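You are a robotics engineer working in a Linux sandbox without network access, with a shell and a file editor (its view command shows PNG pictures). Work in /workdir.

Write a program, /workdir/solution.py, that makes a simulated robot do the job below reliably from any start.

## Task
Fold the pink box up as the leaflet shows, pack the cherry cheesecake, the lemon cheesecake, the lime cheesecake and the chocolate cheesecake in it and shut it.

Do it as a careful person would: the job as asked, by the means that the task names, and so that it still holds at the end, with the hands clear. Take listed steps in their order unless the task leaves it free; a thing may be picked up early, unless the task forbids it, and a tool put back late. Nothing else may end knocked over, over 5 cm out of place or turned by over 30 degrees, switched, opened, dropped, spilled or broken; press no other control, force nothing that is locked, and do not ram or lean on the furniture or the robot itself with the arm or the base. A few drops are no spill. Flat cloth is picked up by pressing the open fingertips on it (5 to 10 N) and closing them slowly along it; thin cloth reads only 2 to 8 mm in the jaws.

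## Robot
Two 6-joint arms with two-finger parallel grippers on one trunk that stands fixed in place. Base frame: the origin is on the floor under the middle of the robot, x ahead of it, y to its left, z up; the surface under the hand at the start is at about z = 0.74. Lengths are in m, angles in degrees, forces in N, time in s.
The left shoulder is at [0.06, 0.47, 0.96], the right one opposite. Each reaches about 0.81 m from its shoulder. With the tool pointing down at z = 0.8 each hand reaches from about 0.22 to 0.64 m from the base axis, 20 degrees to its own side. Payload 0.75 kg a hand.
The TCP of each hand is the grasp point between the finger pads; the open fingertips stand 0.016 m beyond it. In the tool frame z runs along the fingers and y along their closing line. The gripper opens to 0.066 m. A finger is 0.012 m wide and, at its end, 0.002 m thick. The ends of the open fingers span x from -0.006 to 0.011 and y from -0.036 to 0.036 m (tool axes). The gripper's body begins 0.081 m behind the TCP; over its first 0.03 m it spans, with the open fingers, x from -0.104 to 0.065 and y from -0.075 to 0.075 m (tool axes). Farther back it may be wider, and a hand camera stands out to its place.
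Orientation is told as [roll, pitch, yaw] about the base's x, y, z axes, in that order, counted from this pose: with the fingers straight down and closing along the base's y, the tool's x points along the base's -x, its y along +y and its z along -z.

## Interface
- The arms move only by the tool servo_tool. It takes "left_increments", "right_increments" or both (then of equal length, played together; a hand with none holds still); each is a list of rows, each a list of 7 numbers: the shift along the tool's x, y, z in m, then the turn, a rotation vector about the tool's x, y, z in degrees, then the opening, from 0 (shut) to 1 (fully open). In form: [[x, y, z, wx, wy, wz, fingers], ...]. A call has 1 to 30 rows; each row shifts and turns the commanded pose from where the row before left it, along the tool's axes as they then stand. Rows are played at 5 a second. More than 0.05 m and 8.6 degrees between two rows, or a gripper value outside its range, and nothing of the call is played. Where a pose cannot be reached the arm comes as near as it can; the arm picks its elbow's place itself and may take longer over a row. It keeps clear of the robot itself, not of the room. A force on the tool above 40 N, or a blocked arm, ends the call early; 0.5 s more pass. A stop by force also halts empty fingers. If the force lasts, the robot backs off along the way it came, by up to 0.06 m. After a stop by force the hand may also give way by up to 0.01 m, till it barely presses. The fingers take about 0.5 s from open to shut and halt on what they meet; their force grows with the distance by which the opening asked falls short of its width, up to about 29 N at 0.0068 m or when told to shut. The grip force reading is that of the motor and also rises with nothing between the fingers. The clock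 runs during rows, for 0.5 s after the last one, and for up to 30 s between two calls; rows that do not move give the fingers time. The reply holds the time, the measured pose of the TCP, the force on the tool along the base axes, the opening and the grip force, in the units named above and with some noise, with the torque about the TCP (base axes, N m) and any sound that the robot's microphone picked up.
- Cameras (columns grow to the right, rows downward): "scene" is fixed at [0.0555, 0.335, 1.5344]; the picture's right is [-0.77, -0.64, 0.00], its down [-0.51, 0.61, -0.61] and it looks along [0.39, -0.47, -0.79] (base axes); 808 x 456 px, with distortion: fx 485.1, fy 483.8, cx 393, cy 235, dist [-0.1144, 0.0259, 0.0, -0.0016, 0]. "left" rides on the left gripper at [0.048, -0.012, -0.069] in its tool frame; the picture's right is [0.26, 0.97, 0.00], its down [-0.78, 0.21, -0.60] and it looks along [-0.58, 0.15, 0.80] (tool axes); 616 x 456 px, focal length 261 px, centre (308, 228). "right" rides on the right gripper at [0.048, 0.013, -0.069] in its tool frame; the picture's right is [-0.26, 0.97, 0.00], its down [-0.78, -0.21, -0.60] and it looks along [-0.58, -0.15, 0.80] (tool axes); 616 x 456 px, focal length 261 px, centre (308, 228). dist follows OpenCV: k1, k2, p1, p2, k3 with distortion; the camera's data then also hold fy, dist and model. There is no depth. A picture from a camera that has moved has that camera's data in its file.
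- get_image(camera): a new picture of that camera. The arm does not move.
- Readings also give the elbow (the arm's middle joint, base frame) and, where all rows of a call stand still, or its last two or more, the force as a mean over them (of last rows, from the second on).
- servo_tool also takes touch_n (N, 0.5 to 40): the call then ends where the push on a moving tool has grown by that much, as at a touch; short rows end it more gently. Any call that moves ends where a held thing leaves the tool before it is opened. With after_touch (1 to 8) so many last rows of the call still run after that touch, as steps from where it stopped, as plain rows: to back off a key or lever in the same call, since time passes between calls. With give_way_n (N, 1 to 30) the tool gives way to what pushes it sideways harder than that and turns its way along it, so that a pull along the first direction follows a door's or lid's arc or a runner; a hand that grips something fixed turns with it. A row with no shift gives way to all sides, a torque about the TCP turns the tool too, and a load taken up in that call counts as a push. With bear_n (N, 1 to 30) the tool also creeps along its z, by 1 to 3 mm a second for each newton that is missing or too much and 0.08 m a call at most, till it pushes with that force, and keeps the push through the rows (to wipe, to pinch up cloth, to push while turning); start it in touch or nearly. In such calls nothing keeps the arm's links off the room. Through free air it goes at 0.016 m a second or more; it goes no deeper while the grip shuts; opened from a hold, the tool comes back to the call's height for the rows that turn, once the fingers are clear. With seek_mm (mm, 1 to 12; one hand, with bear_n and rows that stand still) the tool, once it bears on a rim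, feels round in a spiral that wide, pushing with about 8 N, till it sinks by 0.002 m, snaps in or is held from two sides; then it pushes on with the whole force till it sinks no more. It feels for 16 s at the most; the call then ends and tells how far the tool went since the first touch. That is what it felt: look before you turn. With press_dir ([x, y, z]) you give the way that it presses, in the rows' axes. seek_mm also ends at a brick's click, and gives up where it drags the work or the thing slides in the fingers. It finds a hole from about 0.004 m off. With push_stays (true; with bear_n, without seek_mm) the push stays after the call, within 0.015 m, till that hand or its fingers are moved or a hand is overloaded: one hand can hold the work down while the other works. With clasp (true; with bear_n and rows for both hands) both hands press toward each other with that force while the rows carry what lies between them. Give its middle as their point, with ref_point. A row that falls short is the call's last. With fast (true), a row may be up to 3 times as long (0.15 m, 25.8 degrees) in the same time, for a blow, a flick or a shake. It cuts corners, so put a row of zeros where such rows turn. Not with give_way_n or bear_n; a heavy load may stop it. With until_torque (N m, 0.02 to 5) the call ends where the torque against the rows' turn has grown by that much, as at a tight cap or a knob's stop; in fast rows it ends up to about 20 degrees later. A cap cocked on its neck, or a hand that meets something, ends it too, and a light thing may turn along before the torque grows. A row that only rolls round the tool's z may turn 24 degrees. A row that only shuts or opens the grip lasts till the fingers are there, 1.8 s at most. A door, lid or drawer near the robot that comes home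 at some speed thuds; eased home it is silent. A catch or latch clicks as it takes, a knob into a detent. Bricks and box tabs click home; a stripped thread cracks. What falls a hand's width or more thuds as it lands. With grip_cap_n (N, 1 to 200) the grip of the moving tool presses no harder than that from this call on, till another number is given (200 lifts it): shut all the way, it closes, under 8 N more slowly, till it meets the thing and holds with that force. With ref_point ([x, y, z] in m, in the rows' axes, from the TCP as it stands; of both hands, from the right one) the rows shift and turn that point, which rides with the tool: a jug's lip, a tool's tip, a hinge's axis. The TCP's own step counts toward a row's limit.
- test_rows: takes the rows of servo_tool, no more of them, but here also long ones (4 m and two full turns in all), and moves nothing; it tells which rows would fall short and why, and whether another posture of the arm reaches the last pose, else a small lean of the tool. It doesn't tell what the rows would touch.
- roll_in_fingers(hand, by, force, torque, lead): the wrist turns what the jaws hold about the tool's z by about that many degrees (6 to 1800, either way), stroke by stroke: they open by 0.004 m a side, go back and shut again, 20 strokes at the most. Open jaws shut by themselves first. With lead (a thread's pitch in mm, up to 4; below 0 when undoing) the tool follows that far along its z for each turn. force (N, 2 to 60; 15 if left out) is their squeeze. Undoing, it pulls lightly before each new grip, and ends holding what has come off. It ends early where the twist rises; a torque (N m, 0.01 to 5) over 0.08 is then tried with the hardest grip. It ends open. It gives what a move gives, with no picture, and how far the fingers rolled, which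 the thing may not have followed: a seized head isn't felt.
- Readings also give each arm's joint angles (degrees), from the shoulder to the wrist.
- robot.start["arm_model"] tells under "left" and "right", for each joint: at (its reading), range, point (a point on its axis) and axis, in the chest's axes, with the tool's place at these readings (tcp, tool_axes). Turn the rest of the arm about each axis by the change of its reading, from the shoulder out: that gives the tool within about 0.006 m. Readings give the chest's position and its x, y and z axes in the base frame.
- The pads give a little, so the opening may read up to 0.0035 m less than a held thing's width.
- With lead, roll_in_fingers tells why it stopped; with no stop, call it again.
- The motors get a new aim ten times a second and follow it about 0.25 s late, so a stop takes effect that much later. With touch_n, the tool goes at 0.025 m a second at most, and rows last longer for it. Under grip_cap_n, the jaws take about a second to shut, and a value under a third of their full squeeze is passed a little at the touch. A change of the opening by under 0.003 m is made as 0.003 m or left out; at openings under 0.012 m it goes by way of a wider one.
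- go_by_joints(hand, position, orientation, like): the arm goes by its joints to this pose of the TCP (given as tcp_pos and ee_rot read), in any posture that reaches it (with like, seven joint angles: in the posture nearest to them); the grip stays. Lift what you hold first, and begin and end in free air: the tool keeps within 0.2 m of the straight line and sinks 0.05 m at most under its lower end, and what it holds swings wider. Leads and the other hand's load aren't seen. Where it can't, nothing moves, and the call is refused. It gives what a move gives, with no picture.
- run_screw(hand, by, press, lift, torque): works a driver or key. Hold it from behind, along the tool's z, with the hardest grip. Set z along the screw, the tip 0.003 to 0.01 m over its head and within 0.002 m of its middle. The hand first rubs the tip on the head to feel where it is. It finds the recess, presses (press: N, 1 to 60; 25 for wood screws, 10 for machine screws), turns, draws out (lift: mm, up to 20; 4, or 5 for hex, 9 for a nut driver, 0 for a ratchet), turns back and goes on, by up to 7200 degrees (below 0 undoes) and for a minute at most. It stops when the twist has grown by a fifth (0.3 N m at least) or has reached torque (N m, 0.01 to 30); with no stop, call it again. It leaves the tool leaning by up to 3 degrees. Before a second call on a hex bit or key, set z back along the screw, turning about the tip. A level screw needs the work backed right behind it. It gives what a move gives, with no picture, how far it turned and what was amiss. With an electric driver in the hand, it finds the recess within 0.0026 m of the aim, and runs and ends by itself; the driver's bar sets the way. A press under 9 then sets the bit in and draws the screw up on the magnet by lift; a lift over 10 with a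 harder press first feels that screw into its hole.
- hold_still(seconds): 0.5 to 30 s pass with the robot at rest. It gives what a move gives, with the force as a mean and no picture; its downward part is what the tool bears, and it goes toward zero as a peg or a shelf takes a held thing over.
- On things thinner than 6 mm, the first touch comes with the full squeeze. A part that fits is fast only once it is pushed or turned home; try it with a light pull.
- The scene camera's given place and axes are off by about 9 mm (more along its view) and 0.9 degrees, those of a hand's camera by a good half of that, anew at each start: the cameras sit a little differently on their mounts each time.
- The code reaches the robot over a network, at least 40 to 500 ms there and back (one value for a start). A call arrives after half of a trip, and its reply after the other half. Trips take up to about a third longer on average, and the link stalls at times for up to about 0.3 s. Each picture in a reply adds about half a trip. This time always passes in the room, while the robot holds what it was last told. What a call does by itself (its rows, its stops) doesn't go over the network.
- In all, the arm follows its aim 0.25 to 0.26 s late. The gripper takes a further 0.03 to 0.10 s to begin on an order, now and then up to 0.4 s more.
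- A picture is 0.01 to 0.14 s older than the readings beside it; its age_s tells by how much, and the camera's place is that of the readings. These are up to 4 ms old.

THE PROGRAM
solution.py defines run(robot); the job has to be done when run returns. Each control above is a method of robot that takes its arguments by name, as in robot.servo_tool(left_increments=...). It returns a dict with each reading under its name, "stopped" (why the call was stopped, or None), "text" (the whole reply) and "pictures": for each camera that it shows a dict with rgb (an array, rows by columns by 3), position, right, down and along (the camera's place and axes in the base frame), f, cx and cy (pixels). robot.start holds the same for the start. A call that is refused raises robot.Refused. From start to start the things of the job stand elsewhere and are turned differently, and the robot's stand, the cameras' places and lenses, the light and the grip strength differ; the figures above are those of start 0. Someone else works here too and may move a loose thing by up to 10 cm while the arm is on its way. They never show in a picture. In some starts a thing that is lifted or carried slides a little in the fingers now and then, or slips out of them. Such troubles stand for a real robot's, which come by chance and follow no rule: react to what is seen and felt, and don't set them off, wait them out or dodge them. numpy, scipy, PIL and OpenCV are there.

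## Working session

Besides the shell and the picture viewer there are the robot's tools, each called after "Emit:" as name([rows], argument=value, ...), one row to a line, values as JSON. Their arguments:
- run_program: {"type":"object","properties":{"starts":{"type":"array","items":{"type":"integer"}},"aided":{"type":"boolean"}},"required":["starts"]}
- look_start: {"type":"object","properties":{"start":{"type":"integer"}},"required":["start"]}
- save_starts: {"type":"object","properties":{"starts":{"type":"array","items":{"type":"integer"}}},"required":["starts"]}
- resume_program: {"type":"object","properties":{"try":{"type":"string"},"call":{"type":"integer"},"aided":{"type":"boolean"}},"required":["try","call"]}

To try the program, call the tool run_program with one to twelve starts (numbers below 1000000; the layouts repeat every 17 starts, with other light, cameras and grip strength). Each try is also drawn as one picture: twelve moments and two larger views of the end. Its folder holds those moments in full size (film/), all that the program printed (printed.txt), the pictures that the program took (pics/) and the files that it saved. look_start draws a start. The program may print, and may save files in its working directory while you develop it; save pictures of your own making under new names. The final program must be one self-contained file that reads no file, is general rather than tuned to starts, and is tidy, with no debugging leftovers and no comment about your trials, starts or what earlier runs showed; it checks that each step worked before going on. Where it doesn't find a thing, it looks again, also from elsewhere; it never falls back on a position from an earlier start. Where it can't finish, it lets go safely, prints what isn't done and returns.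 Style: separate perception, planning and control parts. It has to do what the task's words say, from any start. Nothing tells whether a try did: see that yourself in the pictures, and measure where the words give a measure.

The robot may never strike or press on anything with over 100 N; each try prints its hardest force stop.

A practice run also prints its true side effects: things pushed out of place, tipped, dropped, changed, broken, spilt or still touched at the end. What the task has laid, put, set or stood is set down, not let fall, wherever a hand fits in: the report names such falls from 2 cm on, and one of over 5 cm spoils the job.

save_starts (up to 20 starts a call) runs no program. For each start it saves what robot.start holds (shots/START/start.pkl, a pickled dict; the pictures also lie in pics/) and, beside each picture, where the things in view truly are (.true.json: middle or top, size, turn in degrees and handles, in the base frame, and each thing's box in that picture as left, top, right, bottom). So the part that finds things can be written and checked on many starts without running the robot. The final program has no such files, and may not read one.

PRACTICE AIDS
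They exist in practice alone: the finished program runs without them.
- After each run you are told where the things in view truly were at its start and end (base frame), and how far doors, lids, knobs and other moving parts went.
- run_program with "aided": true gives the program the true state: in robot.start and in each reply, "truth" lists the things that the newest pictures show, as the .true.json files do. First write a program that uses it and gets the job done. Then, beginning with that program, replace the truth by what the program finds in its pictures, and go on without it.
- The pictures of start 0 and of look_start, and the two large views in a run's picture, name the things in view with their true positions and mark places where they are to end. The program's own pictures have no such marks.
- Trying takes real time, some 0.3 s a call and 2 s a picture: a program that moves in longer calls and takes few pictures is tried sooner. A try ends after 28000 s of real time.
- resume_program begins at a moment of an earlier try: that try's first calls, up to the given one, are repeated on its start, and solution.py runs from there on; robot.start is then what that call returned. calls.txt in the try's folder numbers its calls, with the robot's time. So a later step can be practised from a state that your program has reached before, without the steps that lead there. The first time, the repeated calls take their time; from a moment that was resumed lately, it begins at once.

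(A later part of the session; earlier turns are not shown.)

```bash
cd /workdir; sed -n 1,420p src/parts/p3_planning.py
```

```text
# ==================================================================================================
# Planning: the hands' waypoints in the box frame, where to put the box, and routes through the air
# ==================================================================================================

@dataclass
class Key:
    """A waypoint of a hand.

    width is the opening asked for (None keeps it). The tool pushes with force at the point at,
    given in tool axes from between the fingertips. The way to the key takes at least so many rows.
    """
    pose: np.ndarray
    width: float = None
    force: tuple = (0, 0, 0)
    at: tuple = (0, 0, 0)
    rows: int = 0

    @property
    def tip(self):
        return apply(self.pose, TIP)

    @property
    def wrench(self):
        lever = self.pose[:3, :3] @ (TIP + np.multiply(self.at, MM))
        return np.r_[self.force, np.cross(lever, self.force)]

    def on(self, frame):
        return replace(self, pose=frame @ self.pose, force=frame[:3, :3] @ self.force)

    def shifted(self, *shift):
        return replace(self, pose=pose(position=np.multiply(shift, MM)) @ self.pose)

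    def raised(self, height):
        return self.shifted(0, 0, height)

    def backed(self, distance):
        return replace(self, pose=self.pose @ pose(position=(0, 0, -distance * MM)))

    def jaws(self, width, rows=0):
        return replace(self, width=width, rows=rows)

    def pressing(self, newtons):
        return replace(self, force=-newtons * UP)


def tool_key(point, along, across, width=None, force=(0, 0, 0), at=(0, 0, 0)):
    """The key with fingers along one way, jaws across another, and the tool's point at on a point."""
    z = unit(along)
    x = unit(np.cross(across, z))
    axes = np.c_[x, np.cross(z, x), z]
    position = np.multiply(point, MM) - axes @ (TIP + np.multiply(at, MM))
    return Key(pose(axes, position), width, force, at)


def leaning(point, tilt, heading=90, **more):
    """The key with level jaws and fingers that point down and, by tilt, towards a heading."""
    way = np.array([cosd(heading), sind(heading), 0])
    return tool_key(point, way * sind(tilt) - UP * cosd(tilt), np.cross(UP, way), **more)


LOWER, MIDDLE, UPPER = -1, 0, 1


def straddling(y, z, tilt, width, finger=MIDDLE, push=(0, 0), squeeze=0, x=0):
    """The key with jaws in the box's lengthwise plane, and one fingertip or their middle at y, z."""
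    return tool_key((x, y, z), (0, sind(tilt), -cosd(tilt)), (0, -cosd(tilt), -sind(tilt)),
                    width - squeeze, (0, *push), (0, -finger * width / 2, 0))


def card_point(name, x, y, z, **degrees):
    """Where a point of the flat blank is once it is folded."""
    return apply(BLANK.frame(name, **degrees), np.array([x, y, z]) * MM) / MM


# Viewpoints in the box frame, and in the base frame.
ABOVE_BASE = leaning((0, 60, 170), 0, -90, width=OPEN)
ABOVE_FRONT = leaning((0, -68, 170), 0, -90, width=OPEN)
ABOVE_LID = leaning((0, 300, 260), -31, width=OPEN)
BEFORE_FRONT = leaning((0, -135, 180), 22, width=OPEN)
ABOVE_TRAY = leaning((0, 0, 150), 30, width=OPEN)
TABLE_VIEWS = {
    'left': [leaning(point, tilt, heading, width=OPEN) for point, tilt, heading in (
        ((310, 100, 1005), -10, -20), ((400, 220, 1005), 0, -110), ((400, 180, 1000), -10, -70),
        ((450, 140, 990), 10, -70))],
    'right': [leaning(point, tilt, heading, width=OPEN) for point, tilt, heading in (
        ((400, -340, 1005), -10, 90), ((300, -220, 1005), -10, 20), ((400, -200, 1005), 0, 70))]}
LEFT_PARK = leaning((360, 190, 930), 20, -60, width=OPEN)


class Crease:
    """The pinch that raises a panel from a parent that lies flat.

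    One finger stands on the parent, inset from the hinge. The other takes the panel's free edge.
    The jaws close while the hand rolls inward about the standing finger.
    """

    FLAT = 5                                 # up to this angle a panel is taken from the table
    LIFTING_PRESS, BENDING_PRESS = 21, 14    # newtons on the standing finger
    MOST_ROLL, BENDING_ROLL = 44, 32

    def __init__(self, hinges, hinge, outward, length, sign, inset, first, lip=0):
        self.hinges, self.length, self.sign, self.lip = hinges, length, sign, lip
        self.hinge, self.outward = np.r_[hinge, 0.0], np.r_[outward, 0.0]
        self.inset, self.first = inset, first

    def rest(self, fold, held=1):
        return rest_angle(fold - 10 * (len(self.hinges) - 1), held)

    def corners(self, inset, fold, roll):
        """The panel's corners from the standing finger: along the jaws, and up the fingers."""
        along = np.array([cosd(fold), sind(fold)])
        half = np.array([along[1], -along[0]]) * CARD / 2
        root = [inset + BLADE + self.lip * cosd(fold / 2), self.lip * sind(fold / 2) - CARD / 2]
        points = np.array([half, self.length * along + half, self.length * along - half]) + root
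        return points @ [cosd(roll), sind(roll)] - BLADE, points @ [-sind(roll), cosd(roll)]

    def width(self, inset, fold, roll):
        """The opening at which the closing finger touches the panel."""
        across, up = self.corners(inset, fold, roll)
        width = (across - np.maximum(up, 0) * np.tan(np.radians(5)))[1:].max()
        return max(width, np.interp(0, up[:2], across[:2])) if up[1] > 0 else width

    def start(self, fold):
        """The inset and the roll with which the open jaws go over the panel."""
        roll = -2.8 if fold < self.FLAT else np.clip(0.45 * (fold - 40), -1, 5)
        return min(self.inset, (OPEN - 4 - self.width(0, fold, roll)) / cosd(roll)), roll

    def key(self, inset, roll, width, press=0, brace=0):
        across = self.outward * cosd(roll) + UP * sind(roll)
        return tool_key(self.hinge - self.outward * (inset + BLADE) + UP * CARD,
                        self.outward * sind(roll) - UP * cosd(roll), self.sign * across, width,
                        -press * UP - brace * self.outward, (0, -self.sign * (width / 2 + BLADE), 0))

    def touching(self, inset, stage, press=0, brace=0):
        return self.key(inset, stage[1], self.width(inset, *stage), press, brace)

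    def lifting(self, inset, fold, roll):
        """Stages (fold, roll) in which the edge stays at one spot of the closing finger."""
        rolls = np.arange(-2, self.MOST_ROLL + 4.1, 0.5)
        spot = self.corners(inset, fold, roll)[1][1]
        stages = [(fold, roll)]
        while stages[-1][1] < self.MOST_ROLL \
                and stages[-1][0] + 5 <= (self.first if fold < self.FLAT else 90):
            angle = stages[-1][0] + 5
            heights = [-self.corners(inset, angle, r)[1][1] for r in rolls]
            stages.append((angle, float(np.interp(-spot, heights, rolls))))
        return stages

    def bending(self, inset, fold, roll, target):
        """Stages (fold, roll) in which the closing finger slides over the panel and bends it.

        The panel goes to the target, or as near to it as the standing finger lets it.
        """
        stages, last = [], -np.inf
        for angle in np.arange(min(target, np.interp(inset, (20, 44), (125, 166))), 20, -1):
            rolled = np.interp(angle, (fold, self.BENDING_ROLL + 90), (roll, self.BENDING_ROLL))
            if last + 3.3 < self.width(inset, angle, rolled) < OPEN - 3:
                stages.insert(0, (angle, rolled))
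                last = self.width(inset, angle, rolled)
        return stages

    def extremes(self):
        inset, roll = self.start(0)
        return [self.key(inset, roll, OPEN), self.key(self.inset, self.BENDING_ROLL, 20)] + [
            self.key(inset, roll, 20) for roll in np.linspace(0.5, 1, 4) * self.MOST_ROLL]

    def astride(self, fold):
        """The key that takes the standing panel by its faces."""
        along = self.outward * cosd(fold) + UP * sind(fold)
        return tool_key(self.hinge + 22 * along + UP * CARD / 2, -along,
                        self.sign * (self.outward * sind(fold) - UP * cosd(fold)), 40)


CREASES = {'side_l': Crease(['side_l'], (-81.5, 0), (-1, 0), 49.2, -1, 44, 26),
           'side_r': Crease(['side_r'], (81.5, 0), (1, 0), 49.2, 1, 44, 26),
           'inner': Crease(['inner', 'top'], (0, -128.3), (0, -1), 47.7, 1, 16, 41, lip=6.5)}


class Twist:
    """A hold on a panel's two faces, by which the hand turns it about its hinge.

    The panel is turned to target and held there. Other hinges go along to the angles in bends.
    """

    def __init__(self, name, point, way, sign, target, held, least, steady=None, bends=None):
        self.name, self.target, self.held, self.least = name, target, held, least
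        self.steady, self.bends = steady or {}, bends or {}
        self.hold = tool_key((*point, CARD / 2), (*way, 0), (0, 0, sign))

    def key(self, folds, **degrees):
        return self.hold.on(BLANK.frame(self.name, folds, **degrees))

    def sweep(self, folds, angle):
        """Keys from the panel at an angle to the panel at its target."""
        now = {name: np.degrees(folds[BLANK.index[name]]) for name in self.bends}
        keys = []
        for part in np.linspace(0, 1, int(abs(self.target - angle) / 7) + 2):
            bent = {name: now[name] + part * (end - now[name]) for name, end in self.bends.items()}
            bent[self.name] = angle + part * (self.target - angle)
            keys.append(self.key(folds, **bent, **self.steady))
        return keys

    def extremes(self, folds):
        keys = self.sweep(folds, 0)
        return [self.key(folds).backed(45), self.key(folds)] + keys[6::6] + keys[-1:]


def make_twists():
    twists = [Twist('flap', (0, 297), (-sind(10), -cosd(10)), 1, 110, 0, 42,
                    bends={'back': 8, 'lid': 3})]
    for s, end in ((1, '_r'), (-1, '_l')):
        twists.append(Twist('wing' + end, (s * 109, 246), (-s * sind(30), -cosd(30)), s, 162, 10, 87))
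        for ear, way, lean in (('front_ear', -1, 20), ('back_ear', 1, 10)):
            twists.append(Twist(ear + end, (s * 107, way * 121), (-s * cosd(lean), way * sind(lean)),
                                way, 158, 4, 65, steady={'side' + end: 88}))
    return {twist.name: twist for twist in twists}


TWISTS = make_twists()
EARS = ('front_ear_l', 'back_ear_l', 'back_ear_r', 'front_ear_r')
WINGS = ('wing_r', 'wing_l')

# Ways in which fingertips press the card on the table, the preferred first.
BASE_PINS = {'right': [leaning((15, 10, CARD), -18, width=50, at=(-5, 0, 0))],
             'left': [leaning((0, -15, CARD), tilt, width=60, at=(5, 0, 0)) for tilt in (20, 26)]}
FRONT_PINS = {end: [leaning((x, -168, CARD), tilt, 90 + turn, width=0, at=(5, 0, 0))
                    for tilt, turn in ((32, 0), (26, 0), (38, 0), (44, 15))]
              for end, x in (('_l', 55), ('_r', -55))}


def front_scoop():
    """The lower finger goes under the inner wall's edge and wedges the front wall up."""
    key = functools.partial(straddling, tilt=32, width=56, finger=LOWER)
    return ([key(-195, 50), key(-190, 6)],
            [key(-165, 5, push=(1, 0)), key(-130, 7, push=(2, 0)), key(-104, 26, push=(3, 1)),
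             key(-85, 40, push=(3, 0))],
            [key(-100, 36), key(-125, 42), key(-165, 80), key(-210, 75)])


ASIDE = 30                                   # the left hand's x on the front wall; it leaves room


def front_roll(least_tilt):
    """The lower finger stands the front wall up, the upper one rolls the inner wall over the ears."""
    def key(y, z, tilt, width, push=(0, 0), squeeze=0):
        return straddling(y, z, max(tilt, least_tilt), width, UPPER, push, squeeze, ASIDE)

    return ([key(-160, 70, 45, 50), key(-145, 72, 45, 50)],
            [key(-108, 87, 45, 50, (1, 0)), key(-72, 90, 45, 50, (2, -1)),
             key(-50, 78, 45, 56, (2, -2)), key(-47, 65, 45, 56, (1, -3))],
            [key(-52, 78, 45, 56), key(-75, 90, 45, 56), key(-100, 90, 45, 56)],
            [key(-80, 84, 45, 54, (1, -1)), key(-62, 73, 45, 54, (1, -2)),
             key(-58, 60, 45, 54, (0, -3))],
            [key(-58, 49, 40, 46, (0, -5)), key(-59, 40, 36, 40, (0, -6)),
             key(-58, 35, 32, 32, (0, -6), 2), key(-58, 30, 30, 26, (0, -6), 3)])


def on_wall(z, width, tilt=6, x=0):
    """The left jaws astride the finished front wall."""
    return straddling(-75.75, z, tilt, width, x=x)


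def wall_lever(tilt):
    """The left jaws reach low over the half-closed wall, and roll outward as they close on it."""
    return ([straddling(-68, 24, 8, 28, x=ASIDE).jaws(28, rows=3),
             straddling(-66.5, 12, tilt, 30, x=ASIDE)],
            [straddling(-80 + width / 2, 12 + rise, tilt + roll, width, squeeze=2, x=ASIDE)
             for width, roll, rise in ((24, 0, 0), (20, 2, 0), (16, 5, 1), (12, 9, 2), (8, 12, 3))])


def on_ridge(y, z, force=0):
    """The right fingers' flank on the front wall's top, beside the left hand."""
    return leaning((-42, y, z), 68, -80, width=0, at=(7.5, 0, -7)).pressing(force)


def tipped(angle):
    """The box tipped up about its front edge, in the box frame."""
    return hinged(np.array([0, -80.5, 0]) * MM, (np.radians(angle), 0, 0))


def behind(y, z, width=0, **more):
    """The right hand reaching in from behind the box."""
    return leaning((0, y, z), -45, width=width, **more)


TIPPING = 27                                             # by which the box is tipped to get under it


def beyond_flap(y, z):
    """The right hand at the flap's end of the tipped box."""
    return behind(y, z).on(tipped(TIPPING - 9))


def under_flap(back, lid):
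    return behind(*card_point('lid', 0, 292, 0, back=back, lid=lid)[1:])


def behind_lid(back, lid, along, depth=0, force=0):
    """The right fingertips on the lid's outside, so far along it from the back wall."""
    tilt = float(np.interp(back + lid, (130, 165), (45, 20)))
    outward = np.array([0, sind(back + lid), -cosd(back + lid)])
    flank = -5 * np.clip(4 * outward @ [0, -cosd(tilt), sind(tilt)], -1, 1)
    return leaning(card_point('lid', 0, 128.3 + along, depth, back=back, lid=lid), -tilt,
                   width=OPEN, force=-force * outward, at=(flank, 0, 0))


def on_flap(slope, flap, off=0, force=0, back=86):
    """The left jaws over the corner of lid and flap, the lower fingertip on the flap."""
    degrees = dict(back=back, lid=180 - slope - back, flap=flap)
    point = card_point('flap', 0, 298.2, -off, **degrees)
    return straddling(*point[1:], 45, 28, LOWER, force * BLANK.frame('flap', **degrees)[1:3, 2])


def on_lid(slope, tilt, width, force=0, off=0):
    """The left jaws over the lid's front edge, the upper fingertip on the lid."""
    point = card_point('lid', 0, 256.3, -off, back=86, lid=94 - slope)
    return straddling(*point[1:], tilt, width, UPPER, (0, -force))


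def on_front_edge(z, force=0):
    """Both left fingertips on the line where the lid meets the front wall."""
    return leaning((0, -73, z), 3, width=OPEN).pressing(force)


SPOTS = ((-30, 33), (30, 33), (-30, -24), (30, -24))     # the cakes' places, the back row first
GRIP_DEPTH = 11.5                                        # of the pads' middle under a cake's top


def on_cake(top, tilt, heading, width=None):
    """The left jaws about a cake whose top has its middle at a point, in metres."""
    return leaning(top / MM - GRIP_DEPTH * UP, tilt, heading, width=width, at=(0, 0, -5))


def spot_top(spot):
    return np.r_[spot, CARD + CAKE_HEIGHT - 2.5] * MM


def most_tilt(spot):
    """How far the fingers can lean at a spot without meeting the front wall."""
    return 31 if spot[1] > 0 else 22


Stage = namedtuple('Stage', 'wish folds needs')


def make_stages():
    """For each stage: the best place for the box, its folds, and what the hands have to reach.

    A need is a hand with a list of options, each a list of keys.
    """
    flat = BLANK.folds()
    sides = BLANK.folds(side_l=82, side_r=82)
    ears = BLANK.folds(sides, **dict.fromkeys(EARS, 88))
    raised = BLANK.folds(ears, front=33, inner=20)
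    tray = BLANK.folds(ears, front=90, top=80, inner=100)
    back = BLANK.folds(tray, back=35, lid=10)
    scoop, pin = front_scoop(), ('right', [BASE_PINS['right']])

    def pinches(name):
        return 'right', [CREASES[name].extremes()]

    def twists(names, folds):
        return [('right', [TWISTS[name].extremes(folds)]) for name in names]

    def any_of(keys):
        return 'left', [[key] for key in keys]

    rolls = ('left', [[part[-1] for part in front_roll(tilt)] for tilt in (30, 34)])
    front_needs = [('left', [scoop[0] + scoop[1]]), pinches('inner'), pin]
    ear_needs = [any_of(keys) for keys in FRONT_PINS.values()] + twists(EARS, sides)
    spots = [any_of(on_cake(spot_top(spot), tilt, 90, 55) for tilt in (10, most_tilt(spot)))
             for spot in SPOTS]
    return {
        'side_l': Stage((405, -190, 180), flat, [pinches('side_l')]),
        'side_r': Stage((395, -190, 180), flat, [pinches('side_r')]),
        'ears': Stage((365, -180, 183), sides, ear_needs),
        'front': Stage((365, -180, 183), ears, front_needs),
        'roll': Stage((365, -180, 183), raised, [rolls, pin]),
        'lock': Stage((360, -118, 183), tray, [
            ('left', [wall_lever(3)[0]]), ('right', [[on_ridge(-76, 55)]])]),
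        'back': Stage((355, -118, 185), tray, [
            ('left', [[on_wall(22, 25), on_wall(85, 36), on_wall(22, 25).on(tipped(TIPPING))]]),
            ('right', [[beyond_flap(345, 30), under_flap(35, 5), under_flap(91, 30)]])]),
        'wings': Stage((355, -118, 185), back,
                       [any_of(BASE_PINS['left'])] + twists(WINGS + ('flap',), back)),
        'pack': Stage((325, -95, 183), back, spots + [
            ('left', [[on_flap(23, 55, 30), on_flap(12, 100), on_lid(0, 3, 32)]]),
            ('left', [[on_front_edge(90), on_front_edge(52)]]),
            ('right', [[behind(290, 35, OPEN), behind_lid(90, 10, 128), behind_lid(90, 67, 62),
                        behind(84, 38, OPEN)]])])}


STAGES = make_stages()


class Planner:
    """Answers what the arms can reach and what is in their way."""

    LONGEST = 0.59                           # from the shoulder to the wrist
    LEAST_SLACK = -0.012                     # what the margins can give up in need
    STAND = (-0.3, -0.6, 0), (0.18, 0.6, 0.833)
    SIDEWAYS = 0.62                          # beyond the stand's ends there may be a wall

    def __init__(self, world):
        self.world, self.arms = world, world.arms

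    def joints(self, hand, tool, near):
        """The readings at which the tool truly has a pose."""
        joints, error = self.arms[hand].kinematics.solve(tool, near + self.world.offsets(hand, near))
        if error > 2e-3:
            raise Unreachable(f'the {hand} hand cannot reach {tool[:3, 3].round(2)}')
        return joints - self.world.offsets(hand, joints)

    def posture(self, hand, tool):
        """The readings for a pose, with the forearm unrolled as far as can be."""
        found = []
        for roll in (0, -2.1, 2.1):
            try:
```

```bash
cd /workdir; sed -n 420,640p src/parts/p3_planning.py; cat tmp/q8.py; cat tmp/q9.py
```

```text
            try:
                found.append(self.joints(hand, tool, np.r_[self.arms[hand].joints[:3], 0, 1.2, roll]))
            except Unreachable:
                continue
            if abs(found[-1][3]) < 1.5:
                break
        if not found:
            raise Unreachable(f'the {hand} hand cannot reach {tool[:3, 3].round(2)}')
        return min(found, key=lambda joints: abs(joints[3]))

    def spare_stretch(self, hand, keys):
        return self.LONGEST - max(norm(self.arms[hand].kinematics.stretch(k.pose)) for k in keys)

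    def spare_reach(self, hand, keys):
        """What the arm has to spare on its way through keys, as a length; below 0 if too little."""
        kinematics, spare = self.arms[hand].kinematics, self.spare_stretch(hand, keys)
        if spare < self.LEAST_SLACK:
            return spare
        try:
            joints = self.posture(hand, keys[0].pose)
            for key in keys:
                joints = self.joints(hand, key.pose, joints)
                play = np.minimum(joints - kinematics.low, kinematics.high - joints).min()
                straight_wrist = abs(joints[4]) - np.radians(9)
                spare = min(spare, 0.2 * (min(play, straight_wrist) - np.radians(5)))
        except Unreachable:
            return -1
        return spare

    def room(self, points, cakes=None):
        """How far points keep from the stand, the walls, the board and the cakes outside the box."""
        gaps = [cuboid_gap(points, *self.STAND), self.SIDEWAYS - np.abs(points[:, 1])]
        if self.world.board is not None:
            half = np.array(BOARD_SIZE) * MM * [0.5, 0.5, 1]
            gaps.append(cuboid_gap(apply(inverse(on_table(self.world.board)), points), -half, half))
        if cakes is None:
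            cakes = [top for top in self.world.cakes.values()
                     if norm(top[:2] - self.world.place[:2]) > 0.085]
        for top in cakes:
            beyond = np.c_[norm(points[:, :2] - top[:2]) - CAKE_RADIUS * MM, points[:, 2] - top[2]]
            gaps.append(norm(np.maximum(beyond, 0)) + np.minimum(beyond.max(1), 0))
        return np.min(gaps)

    def hand_points(self, hand, key):
        width = self.arms[hand].width / MM if key.width is None else key.width
        return apply(key.pose, hand_shape(hand, 2 * round(width / 2))[0])

    def slack(self, hand, keys, box, floor):
        """What is to spare, in reach and in room, for keys in a box frame; exact above a floor."""
        keys = [key.on(box) for key in keys]
        slack = self.spare_stretch(hand, keys)
        for key in keys:
            if slack > floor:
                slack = min(slack, self.room(self.hand_points(hand, key)) - 0.004)
        return min(slack, self.spare_reach(hand, keys)) if slack > floor else slack

    def choose(self, hand, options, box, enough=0.006, floor=-np.inf):
        """The index of the first list of keys with enough slack, else of the one with the most."""
        slacks = []
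        for keys in options:
            slacks.append(self.slack(hand, keys, box, max([floor] + slacks)))
            if slacks[-1] >= enough:
                break
        return int(np.argmax(slacks)), max(slacks)

    def pick(self, hand, keys):
        """The best of several keys for the box as it lies."""
        return keys[self.choose(hand, [[key] for key in keys], self.world.box)[0]]

    def station(self, names, places, enough=0.012):
        """The first place with enough slack for some stages, else the best; and its slack.

        Only places count that the box can be slid to.
        """
        def card_room(rim, place):
            return self.room(apply(on_table(place), rim)) - 0.004

        def need_slack(hand, options, place):
            return self.choose(hand, options, on_table(place), enough, best + 0.001)[1]

        def rim_of(folds):
            return BLANK.rim_points(BLANK.frames(folds))[::3]

        stages, now, rim = [STAGES[name] for name in names], self.world.place, rim_of(self.world.folds)
        tests = [functools.partial(card_room, rim_of(stage.folds)) for stage in stages]
        tests += [functools.partial(need_slack, *need) for stage in stages for need in stage.needs]
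        least_room = min(card_room(rim, now) - 0.002, 0)
        best, found = self.LEAST_SLACK, None
        for place in places:
            slack = np.inf
            for test in tests:
                slack = min(slack, test(place))
                if slack <= best + 0.001:
                    tests.insert(0, tests.pop(tests.index(test)))
                    break
            else:
                if all(card_room(rim, p) > least_room for p in np.linspace(now, place, 5)):
                    best, found = slack, place
            if best >= enough:
                break
        return found, best

    def suits(self, name):
        return self.station([name], [self.world.place], 0.002)[1] >= 0.002

    def can_slide(self, hand, key, place):
        """Whether a hand can keep a hold on the box from where it lies to a place."""
        keys = [k.on(box) for box in (self.world.box, on_table(place)) for k in (key.backed(60), key)]
        return self.slack(hand, keys, np.eye(4), self.LEAST_SLACK) > -0.004

    def places_near(self, name, turning=True):
        """Places for the box about a stage's best one, the nearest first."""
        steps = itertools.product(range(-45, 46, 15), range(-120, 37, 12),
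                                  range(-21, 22, 7) if turning else [0])
        ordered = sorted(steps, key=lambda step: norm(np.multiply(step, (1, 1, 3))))
        places = (np.array(ordered) + STAGES[name].wish) * [MM, MM, np.radians(1)]
        yaw = self.world.place[2]
        places[:, 2] = yaw + turning * ((places[:, 2] - yaw + np.pi) % (2 * np.pi) - np.pi)
        return places

    def places_ahead(self, name):
        """Places towards the box's front: straight on if possible, and near a stage's best one."""
        def cost(place, aside, turn):
            return norm(place[:2] / MM - STAGES[name].wish[:2]) / 10 + abs(aside) + 3 * abs(turn)

        found = []
        for ahead, aside, turn in itertools.product(range(20, 150, 8), (0, 20, -20), (0, 8, -8, 16)):
            place = self.world.place + self.world.box[:3, :3] @ [aside * MM, -ahead * MM, np.radians(turn)]
            found.append((cost(place, aside, turn), place))
        return [place for _, place in sorted(found, key=lambda entry: entry[0])]

    def retreat(self, hand, key):
        """A key back along the fingers, as far as there is reach and room for it."""
        options = [key.backed(distance).raised(rise)
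                   for distance, rise in ((60, 0), (45, 15), (30, 15), (15, 15), (0, 0))]
        return options[self.choose(hand, [[option] for option in options], np.eye(4), -0.004)[0]]

    def clearance(self, hand, key, frames):
        """How far a hand at a key keeps from the card, the other hand and everything else."""
        points, other = self.hand_points(hand, key), HANDS[hand == 'left']
        return min(self.room(points), points[:, 2].min() - TABLE,
                   BLANK.gap(frames, apply(inverse(self.world.box), points)).min(),
                   hand_gap(points, other, self.world.tool(other), self.arms[other].width).min())

    def crossing(self, hand, start, end, level):
        """Keys across from start to end at a level, the wrist turning the way its range allows."""
        start, end = (key.raised(max(0, level - key.tip[2]) / MM) for key in (start, end))
        first = self.joints(hand, start.pose, self.arms[hand].aim)
        last = self.posture(hand, end.pose)
        count = int(max(np.abs(last - first).max() / 0.35, norm(end.tip - start.tip) / 0.06)) + 1
        keys, joints = [start], first
        for part in np.arange(1, count + 1) / count:
            between = first + part * (last - first)
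            axes = self.arms[hand].kinematics.forward(
                between + self.world.offsets(hand, between))[:3, :3]
            tip = start.tip + part * (end.tip - start.tip)
            keys.append(Key(pose(axes, tip - axes @ TIP), end.width))
            joints = self.joints(hand, keys[-1].pose, joints)
        return keys

    def route(self, hand, start, end, lowest=0):
        """Keys up, across and down to a key, on the lowest level at which the way is clear."""
        frames = BLANK.frames(self.world.folds)
        wanted = min([0.025] + [self.clearance(hand, key, frames) - 0.002 for key in (start, end)])
        best, found = -np.inf, None
        bottom = max(min(start.tip[2], end.tip[2]), TABLE + lowest * MM)
        for level in np.arange(bottom, max(bottom + 0.01, TABLE + 0.33), 0.025):
            try:
                keys = self.crossing(hand, start, end, level)
            except Unreachable:
                continue
            gap = np.inf
            for a, b in zip(keys, keys[1:]):
                half = Key(a.pose, b.width).shifted(*(b.tip - a.tip) / 2 / MM)
                gap = min(gap, self.clearance(hand, half, frames), self.clearance(hand, b, frames))
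                if gap <= best:
                    break
            if gap > best:
                best, found = gap, keys
            if best >= wanted:
                break
        if found is None or best < min(0, wanted - 0.01):
            raise Unreachable(f'the {hand} hand has no clear way to {end.tip.round(2)}')
        return found + [end]

    def cake_grasp(self, flavour, least_tilt):
        """The tilt, the heading and the opening with which the left hand best takes a cake."""
        others, frames = self.world.cake_tops(), BLANK.frames(self.world.folds)
        top = others.pop(flavour)
        outward = np.degrees(np.arctan2(*(top - self.arms['left'].kinematics.shoulder)[1::-1]))
        best, found = -0.003, None
        for width, turn in itertools.product((OPEN, 56), (0, 20, -20, 45, -45, 70, -70, 90, -90)):
            for tilt in [*range(least_tilt, 56, 3), *range(least_tilt - 6, -1, -6)]:
                key = on_cake(top, tilt, outward + turn, width)
                if self.spare_reach('left', [key, key.raised(70)]) < 0:
                    continue
                points = self.hand_points('left', key)
                gap = min(self.room(points[points[:, 2] > top[2] - 0.008], others.values()),
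                          BLANK.gap(frames, apply(inverse(self.world.box), points)).min())
                if gap > 0.003:
                    return tilt, outward + turn, width
                if gap > best:
                    best, found = gap, (tilt, outward + turn, width)
                break
        if found is None:
            raise Unreachable(f'the {flavour} cheesecake is out of reach')
        return found

    def spot_tilt(self, spot):
        """The least tilt with which the left hand reaches a spot in the box."""
        for tilt in range(0, most_tilt(spot), 2):
            key = on_cake(spot_top(spot), tilt, 90).on(self.world.box)
            if self.spare_reach('left', [key, key.raised(70)]) > 0.002:
                return tilt
        return most_tilt(spot)
from rp import *
folds=BLANK.folds(side_l=89,side_r=89,**dict.fromkeys(EARS,90),front=90,top=76,inner=102,back=17,lid=9,wing_l=93,wing_r=93,flap=55)
rim=BLANK.rim_points(BLANK.frames(folds));print(len(rim),np.round(rim[(abs(rim[:,0])<.01)&(rim[:,1]<0)]*1e3)[:6].tolist(), np.round(rim[(abs(rim[:,1])<.003)&(rim[:,0]>0)]*1e3).tolist())
ridge=np.array([[x,-.072,.051] for x in np.arange(-.078,.079,.004)]);rim=np.vstack([rim,ridge])
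for spot in SPOTS[1::2]:
    others=np.vstack([CAKE_HULL+spot_top(s) for s in SPOTS if s!=spot]);print(spot,'rows tilt, cols heading 100..40: walls/cakes')
    for tilt in (0,10,16,22,28,34,40):
        row=[]
        for h in (100,90,80,70,60,50,40):
            k=on_cake(spot_top(spot),tilt,h).raised(-1)
            row.append('%3.0f/%-3.0f'%tuple(1e3*hand_gap(p,'left',k.pose,0.054).min() for p in(rim,others)))
        print('%2d'%tilt,' '.join(row))
from rp import *
for run in('062_34','062_27','062_40'):
    d='/workdir/runs/'+run.replace('_','_start')
    job=pickle.load(open(sorted(glob.glob(d+'/job_*step.pkl'))[-4],'rb'))[0];w=job.world;P=job.planner
    print(run,ints(w.place*[1e3,1e3,57.3]),[(f[:3],ints(w.cakes[f][:2]*1e3),P.cake_grasp(f,0)[0]) for f in w.cakes])
    for spot in SPOTS:
        row=[]
        for sw in(0,5,10,15,20):
            h=90-np.sign(spot[0])*sw
            row.append(next((t for t in range(0,50,2) if P.spare_reach('left',[on_cake(spot_top(spot),t,h).on(w.box).raised(z) for z in(0,70)])>0.002),None))
        print('  ',spot,row)
for xy in((.62,.116),(.618,.057),(.581,.098),(.533,0)):
    w.cakes={'lime':np.r_[xy,.7735]};print(xy,P.cake_grasp('lime',0))
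```

```bash
cd /workdir; sed -n 1,350p src/parts/p1_models.py | sed -n '/^def hand_parts/,/^class Blank/p' | head -90; ls runs/063_start111 | head -30; sed -n 425,470p runs/063_start111/calls.txt | cut -c1-220
```

```text
def hand_parts(hand, width):
    """Corners of the convex pieces of a gripper in its tool frame; the four finger pieces first."""
    knuckle = cuboid((-24, 29), (5, 25), [-44])
    blade = np.vstack([cuboid((-2.4, 7.4), (0, BLADE), [16]), knuckle])
    heel = np.vstack([knuckle, cuboid((-20, 25), (5, 34), [-80])])
    fingers = [(piece + [0, width / 2, 0]) * [1, side, 1]
               for piece in (blade, heel) for side in (1, -1)]
    lens = 13 if hand == 'right' else -13
    return fingers + [cuboid((-24, 28), (-75, 75), (-81, -118)),
                      cuboid((40, 65), (lens - 11, lens + 11), (-66, -88)),
                      cuboid((-108, -55), (-23, 23), (-95, -150)),
                      cuboid((-36, 26), (-26, 26), (-118, -215))]


@functools.lru_cache(maxsize=None)
def hand_shape(hand, millimetres):
    """Points along a gripper's edges, and the face planes of each of its pieces."""
    points, faces = [], []
    for corners in hand_parts(hand, millimetres * MM):
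        hull = ConvexHull(corners)
        faces.append(np.unique(hull.equations.round(6), axis=0))
        edges = {pair for face in hull.simplices for pair in itertools.combinations(sorted(face), 2)}
        for a, b in edges:
            count = int(norm(corners[a] - corners[b]) / 0.014) + 2
            points.append(np.linspace(corners[a], corners[b], count))
    return np.unique(np.vstack(points).round(5), axis=0), faces


def hand_gap(points, hand, tool, width):
    """Distance of points from a gripper."""
    local = apply(inverse(tool), points)
    faces = hand_shape(hand, round(width / MM))[1]
    return np.min([(local @ planes[:, :3].T + planes[:, 3]).max(1) for planes in faces], axis=0)


CAKE_HULL = np.array([(26 * cosd(bearing), 26 * sind(bearing), height)
                      for bearing in range(0, 360, 30) for height in (2, -CAKE_HEIGHT)]) * MM

Panel = namedtuple('Panel', 'parent hinge axis pieces')
Piece = namedtuple('Piece', 'panel normals limits corners')


def blank_panels():
    """The flat blank: each panel's parent, its hinge and its convex pieces."""
    def both_halves(half):
        return half + [(-x, y) for x, y in half[::-1]]

    def band(*half):
        return [both_halves(list(half))]

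    tabs = [[(s * 29, -182.5), (s * 30, -185.7), (s * 60, -185.7), (s * 61, -182.5)]
            for s in (1, -1)]
    panels = {
        'base': Panel(None, (0, 0), (0, 0), band((81.5, -79), (81.5, 79))),
        'front': Panel('base', (0, -79), (-1, 0), band((83, -128.3), (83, -79))),
        'top': Panel('front', (0, -128.3), (-1, 0), band((79.5, -134.8), (79.5, -128.3))),
        'inner': Panel('top', (0, -134.8), (-1, 0), band((76.5, -182.5), (79.5, -134.8)) + tabs),
        'back': Panel('base', (0, 79), (1, 0), band((81.5, 79), (81.5, 128.3))),
        'lid': Panel('back', (0, 128.3), (1, 0), band((77.1, 128.3), (77.1, 276.2))),
        'flap': Panel('lid', (0, 276.2), (1, 0), band((72, 276.2), (60.5, 317))),
    }
    wall = [(81.5, -75.75), (130.7, -75.75), (130.7, 75.75), (81.5, 75.75)]
    front_ear = [(85, -75.75), (85, -135.5), (119, -135.5), (129, -116), (129, -75.75)]
    back_ear = [(85, 75.75), (129, 75.75), (129, 114), (119, 133), (85, 133)]
    wing = [(77.1, 135.5), (85, 137), (92, 142), (103, 154), (117.5, 181), (117.5, 254),
            (77.1, 269.5)]
    for s, end in ((1, '_r'), (-1, '_l')):
        side = 'side' + end
        panels[side] = Panel('base', (s * 81.5, 0), (0, -s), [np.multiply(wall, (s, 1))])
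        panels['front_ear' + end] = Panel(side, (0, -75.75), (-1, 0),
                                          [np.multiply(front_ear, (s, 1))])
        panels['back_ear' + end] = Panel(side, (0, 75.75), (1, 0), [np.multiply(back_ear, (s, 1))])
        panels['wing' + end] = Panel('lid', (s * 77.1, 0), (0, -s), [np.multiply(wing, (s, 1))])
    return panels


class Blank:
calls.txt
film
film.png
pics
printed.txt
solution.py
425 1025.6 s servo_tool
426 1027.2 s servo_tool
427 1030.6 s servo_tool
428 1030.7 s get_image
429 1039.8 s servo_tool
430 1040.7 s servo_tool
431 1044.4 s servo_tool
432 1044.6 s get_image
433 1044.8 s get_image
434 1045.0 s get_image
435 1055.8 s servo_tool
436 1056.8 s go_by_joints
437 1060.6 s servo_tool
438 1060.8 s get_image
439 1061.0 s get_image
440 1061.3 s get_image
441 1072.8 s servo_tool
442 1073.7 s go_by_joints
443 1076.2 s servo_tool
444 1076.4 s get_image
445 1076.6 s get_image
446 1076.9 s get_image
447 1085.5 s servo_tool
448 1091.8 s servo_tool
449 1091.9 s get_image
450 1102.0 s servo_tool
451 1102.8 s servo_tool
452 1106.6 s servo_tool
453 1106.8 s get_image
454 1107.0 s get_image
455 1107.3 s get_image
456 1118.3 s servo_tool
457 1119.2 s go_by_joints
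458 1123.1 s servo_tool
459 1123.2 s get_image
460 1123.5 s get_image
461 1123.7 s get_image
462 1134.8 s servo_tool
463 1139.4 s servo_tool
464 1140.3 s go_by_joints
465 1141.9 s servo_tool
466 1142.8 s go_by_joints
467 1143.7 s go_by_joints
468 1146.3 s servo_tool
469 1148.6 s servo_tool
470 1151.9 s servo_tool
```

```bash
cd /workdir/tmp; python3 q8.py; cat rp.py | head -60
```

```text
2786 [[-6.0, -79.0, 0.0], [-6.0, -79.0, 3.0], [-2.0, -79.0, 0.0], [-2.0, -79.0, 3.0], [2.0, -79.0, 0.0], [2.0, -79.0, 3.0]] [[82.0, 0.0, 0.0], [82.0, 0.0, 3.0], [84.0, 0.0, 51.0], [81.0, 0.0, 51.0], [83.0, 0.0, 1.0], [80.0, 0.0, 2.0]]
(30, 33) rows tilt, cols heading 100..40: walls/cakes
 0   2/-3    5/-2    2/-3    1/-0    1/2     2/2     5/0  
10  -0/-2    3/-2    4/-3    4/-3    5/1     7/-0   10/-2 
16  -2/-1    1/-2    5/-3    5/-3    6/-0    8/-0   11/-2 
22  -5/0     0/-2    6/-3    7/-3    9/-0   11/-3   15/-3 
28  -4/2    -1/-2    6/-4    6/-3    9/-0   13/-3   15/-3 
34  -5/2    -3/-1   -1/-5   -0/-3    2/-0    8/-3   13/-5 
40  -9/0    -4/-1   -3/-5   -2/-3    1/-0    4/-3    9/-5 
(30, -24) rows tilt, cols heading 100..40: walls/cakes
 0   2/-3    5/-2    2/-3    1/-0    1/2     1/2    -1/0  
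10  -0/-2    3/-2    4/-3    1/-3   -1/1    -4/-0   -5/3  
16  -2/-1    1/-2    1/-3   -3/-3   -5/-0   -7/-0   -8/2  
22  -4/0     0/-2   -3/-3   -5/-3   -7/-0   -7/-1   -8/-1 
28  -4/2    -3/-2   -3/-4   -4/-3   -5/-0   -7/-1   -7/-3 
34  -6/2    -8/-1   -6/-5   -4/-3   -5/-0   -6/-1   -8/-5 
40  -9/2    -9/-1   -9/-5   -5/-3   -5/-0   -7/-1   -8/-5 
"""offline replay of looks: load(run,start,call) -> world, pictures, args, kwargs, truth"""
import sys,glob,json,pickle,time
sys.path.insert(0,'/workdir/src')
from devlog import *
import final as F
def load(run,call):
    d='/workdir/runs/'+run.replace('_','_start')
    w,ps,a,k,tr=pickle.load(open(f'{d}/w{call:04d}.pkl','rb'))
    pics=[]
    for e in ps:
        cam,c,j=e[:3]
        if len(e)>3:data=dict(e[3]);data['rgb']=cv2.imdecode(data['rgb'],1)
        else:
            gi=[int(l.split()[0]) for l in open(d+'/calls.txt') if 'get_image' in l]
            fs=[f for f in sorted(glob.glob(d+'/pics/*.png')) if not f.split('/')[-1].startswith('000')]
            f=fs[gi.index(c)];data=json.load(open(f[:-4]+'.json'));data['rgb']=cv2.imread(f)[...,::-1]
        p=Picture(cam,data);p.joints=j;w.__dict__.setdefault('packed',{});w.__dict__.setdefault('held',None);w.sort_pixels(p);pics.append(p)
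    return w,pics,a,k,tr
def show(ims,n=3,name='m1'):
    ims=[cv2.resize(i,(616,456)) if i.shape[1]==808 else i for i in ims]
    while len(ims)%n:ims.append(ims[0]*0)
    cv2.imwrite(f'/workdir/tmp/{name}.png',np.vstack([np.hstack(ims[i:i+n]) for i in range(0,len(ims),n)]))
def desc(w,f,tr):
    G['truth']=tr;w2=copy.deepcopy(w);w2.state=f.state
    return f'{"ok " if f.good else "BAD"} {f.matched}/{f.edges} s{f.stray:.3f} c{f.cover:.0f} '+compare(w2)
```

```bash
cd /workdir; cat tmp/pv.py; cat runs/063_start111/printed.txt | head -40; grep -n get_image runs/063_start111/calls.txt | awk '{print $1}' | cut -d: -f2 | tr '\n' ' '; grep -h -i "gap\|grasp" runs/062_start34/out.txt | tail -12 | cut -c1-200
```

```text
"""pv.py scale cols run_start:call,call... -> m1.png of the program's own pictures"""
import sys,glob,cv2,numpy as np
z=float(sys.argv[1]);n=int(sys.argv[2]);ims=[]
for spec in sys.argv[3:]:
    run,cs=spec.split(':');d='/workdir/runs/'+run.replace('_','_start')
    fs=sorted(glob.glob(d+'/pics/*.png'));num=lambda f:int(f.split('/')[-1].split('_')[0])
    for c in cs.split(','):
        a,b=(map(int,c.split('-')) if '-' in c else (int(c),)*2)
        for f in fs:
            if a<=num(f)<=b:
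                o=cv2.resize(cv2.imread(f),(int(616*z),int(456*z)));cv2.putText(o,run+' '+f.split('/')[-1][:-4],(5,18),0,.55,(255,255,255),2);ims.append(o)
while len(ims)%n:ims.append(ims[0]*0)
cv2.imwrite('/workdir/tmp/m1.png',np.vstack([np.hstack(ims[i:i+n]) for i in range(0,len(ims),n)]))
shut the box: the lid is not down
shut the box: stopped in row 2 (right hand): the force on the tool passed its limit at 40 N (the readings are from after the stop); the commanded pose is now the measured one
shut the box: stopped in row 5 (right hand): the force on the tool passed its limit at 49 N (the readings are from after the stop); the commanded pose is now the measured one
shut the box: the box is not to be seen
shut the box: stopped in row 5 (right hand): the force on the tool passed its limit at 44 N (the readings are from after the stop); the commanded pose is now the measured one
shut the box: the box is not to be seen
shut the box: the box is not to be seen
shut the box: the box is not to be seen
Not done: shut the box
3 4 6 7 9 12 24 26 38 40 49 51 60 63 69 71 83 85 94 96 106 108 116 119 125 127 131 138 146 150 157 166 168 180 182 192 194 199 204 206 229 231 233 235 250 252 254 260 262 266 274 276 284 286 292 295 297 303 305 307 309 314 319 321 326 331 336 338 340 345 350 352 356 361 368 371 377 379 393 397 404 406 419 428 432 433 434 438 439 440 444 445 446 449 453 454 455 459 460 461 471 474 475 476 480 481 482 486 487 488 491 494 495 496 500 501 502 506 507 508 511 514 515 516 520 521 522 526 527 528  431 c154     m twist.grasp.set_jaws r tip [85 121 27] err [-1 0 0] F [1 -1 4] w2.0 sq29
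 455 c161     m twist.grasp.set_jaws r tip [87 -121 26] err [1 0 -0] F [1 5 2] w2.0 sq29
 549 c200     m slide_by_side.grasp.set_jaws r tip [86 2 22] err [2 2 -1] F [1 1 5] w2.0 sq29
 715 c269     m grip_front.grasp.set_jaws l tip [-1 -74 24] err [-1 2 2] F [-4 7 0] w8.6 sq29
 763 c289     m twist.grasp.set_jaws r tip [107 201 116] err [-2 1 0] F [-0 3 -0] w2.0 sq29
 800 c299     m twist.grasp.set_jaws r tip [-109 202 117] err [-0 1 1] F [-8 0 -0] w2.0 sq29
 837 c309     m twist.grasp.set_jaws r tip [1 246 140] err [1 0 -1] F [0 3 4] w2.0 sq29
 873 c323     m grip_front.grasp.set_jaws l tip [-0 -74 25] err [-0 1 3] F [-4 7 -2] w12.2 sq0
 900 c335     m take_cake.grasp.set_jaws l tip [5 -255 14] err [-0 -2 -2] F [0 0 3] w39.9 sq3
 928 c350     m take_cake.grasp.set_jaws l tip [-69 -222 15] err [-1 -1 -2] F [0 -1 3] w39.9 sq4
 956 c365     m take_cake.grasp.set_jaws l tip [-142 -189 15] err [0 -1 -2] F [-0 0 3] w41.3 sq2
 988 c382     m take_cake.grasp.set_jaws l tip [-216 -158 14] err [0 -2 -3] F [3 -2 2] w40.9 sq2
```

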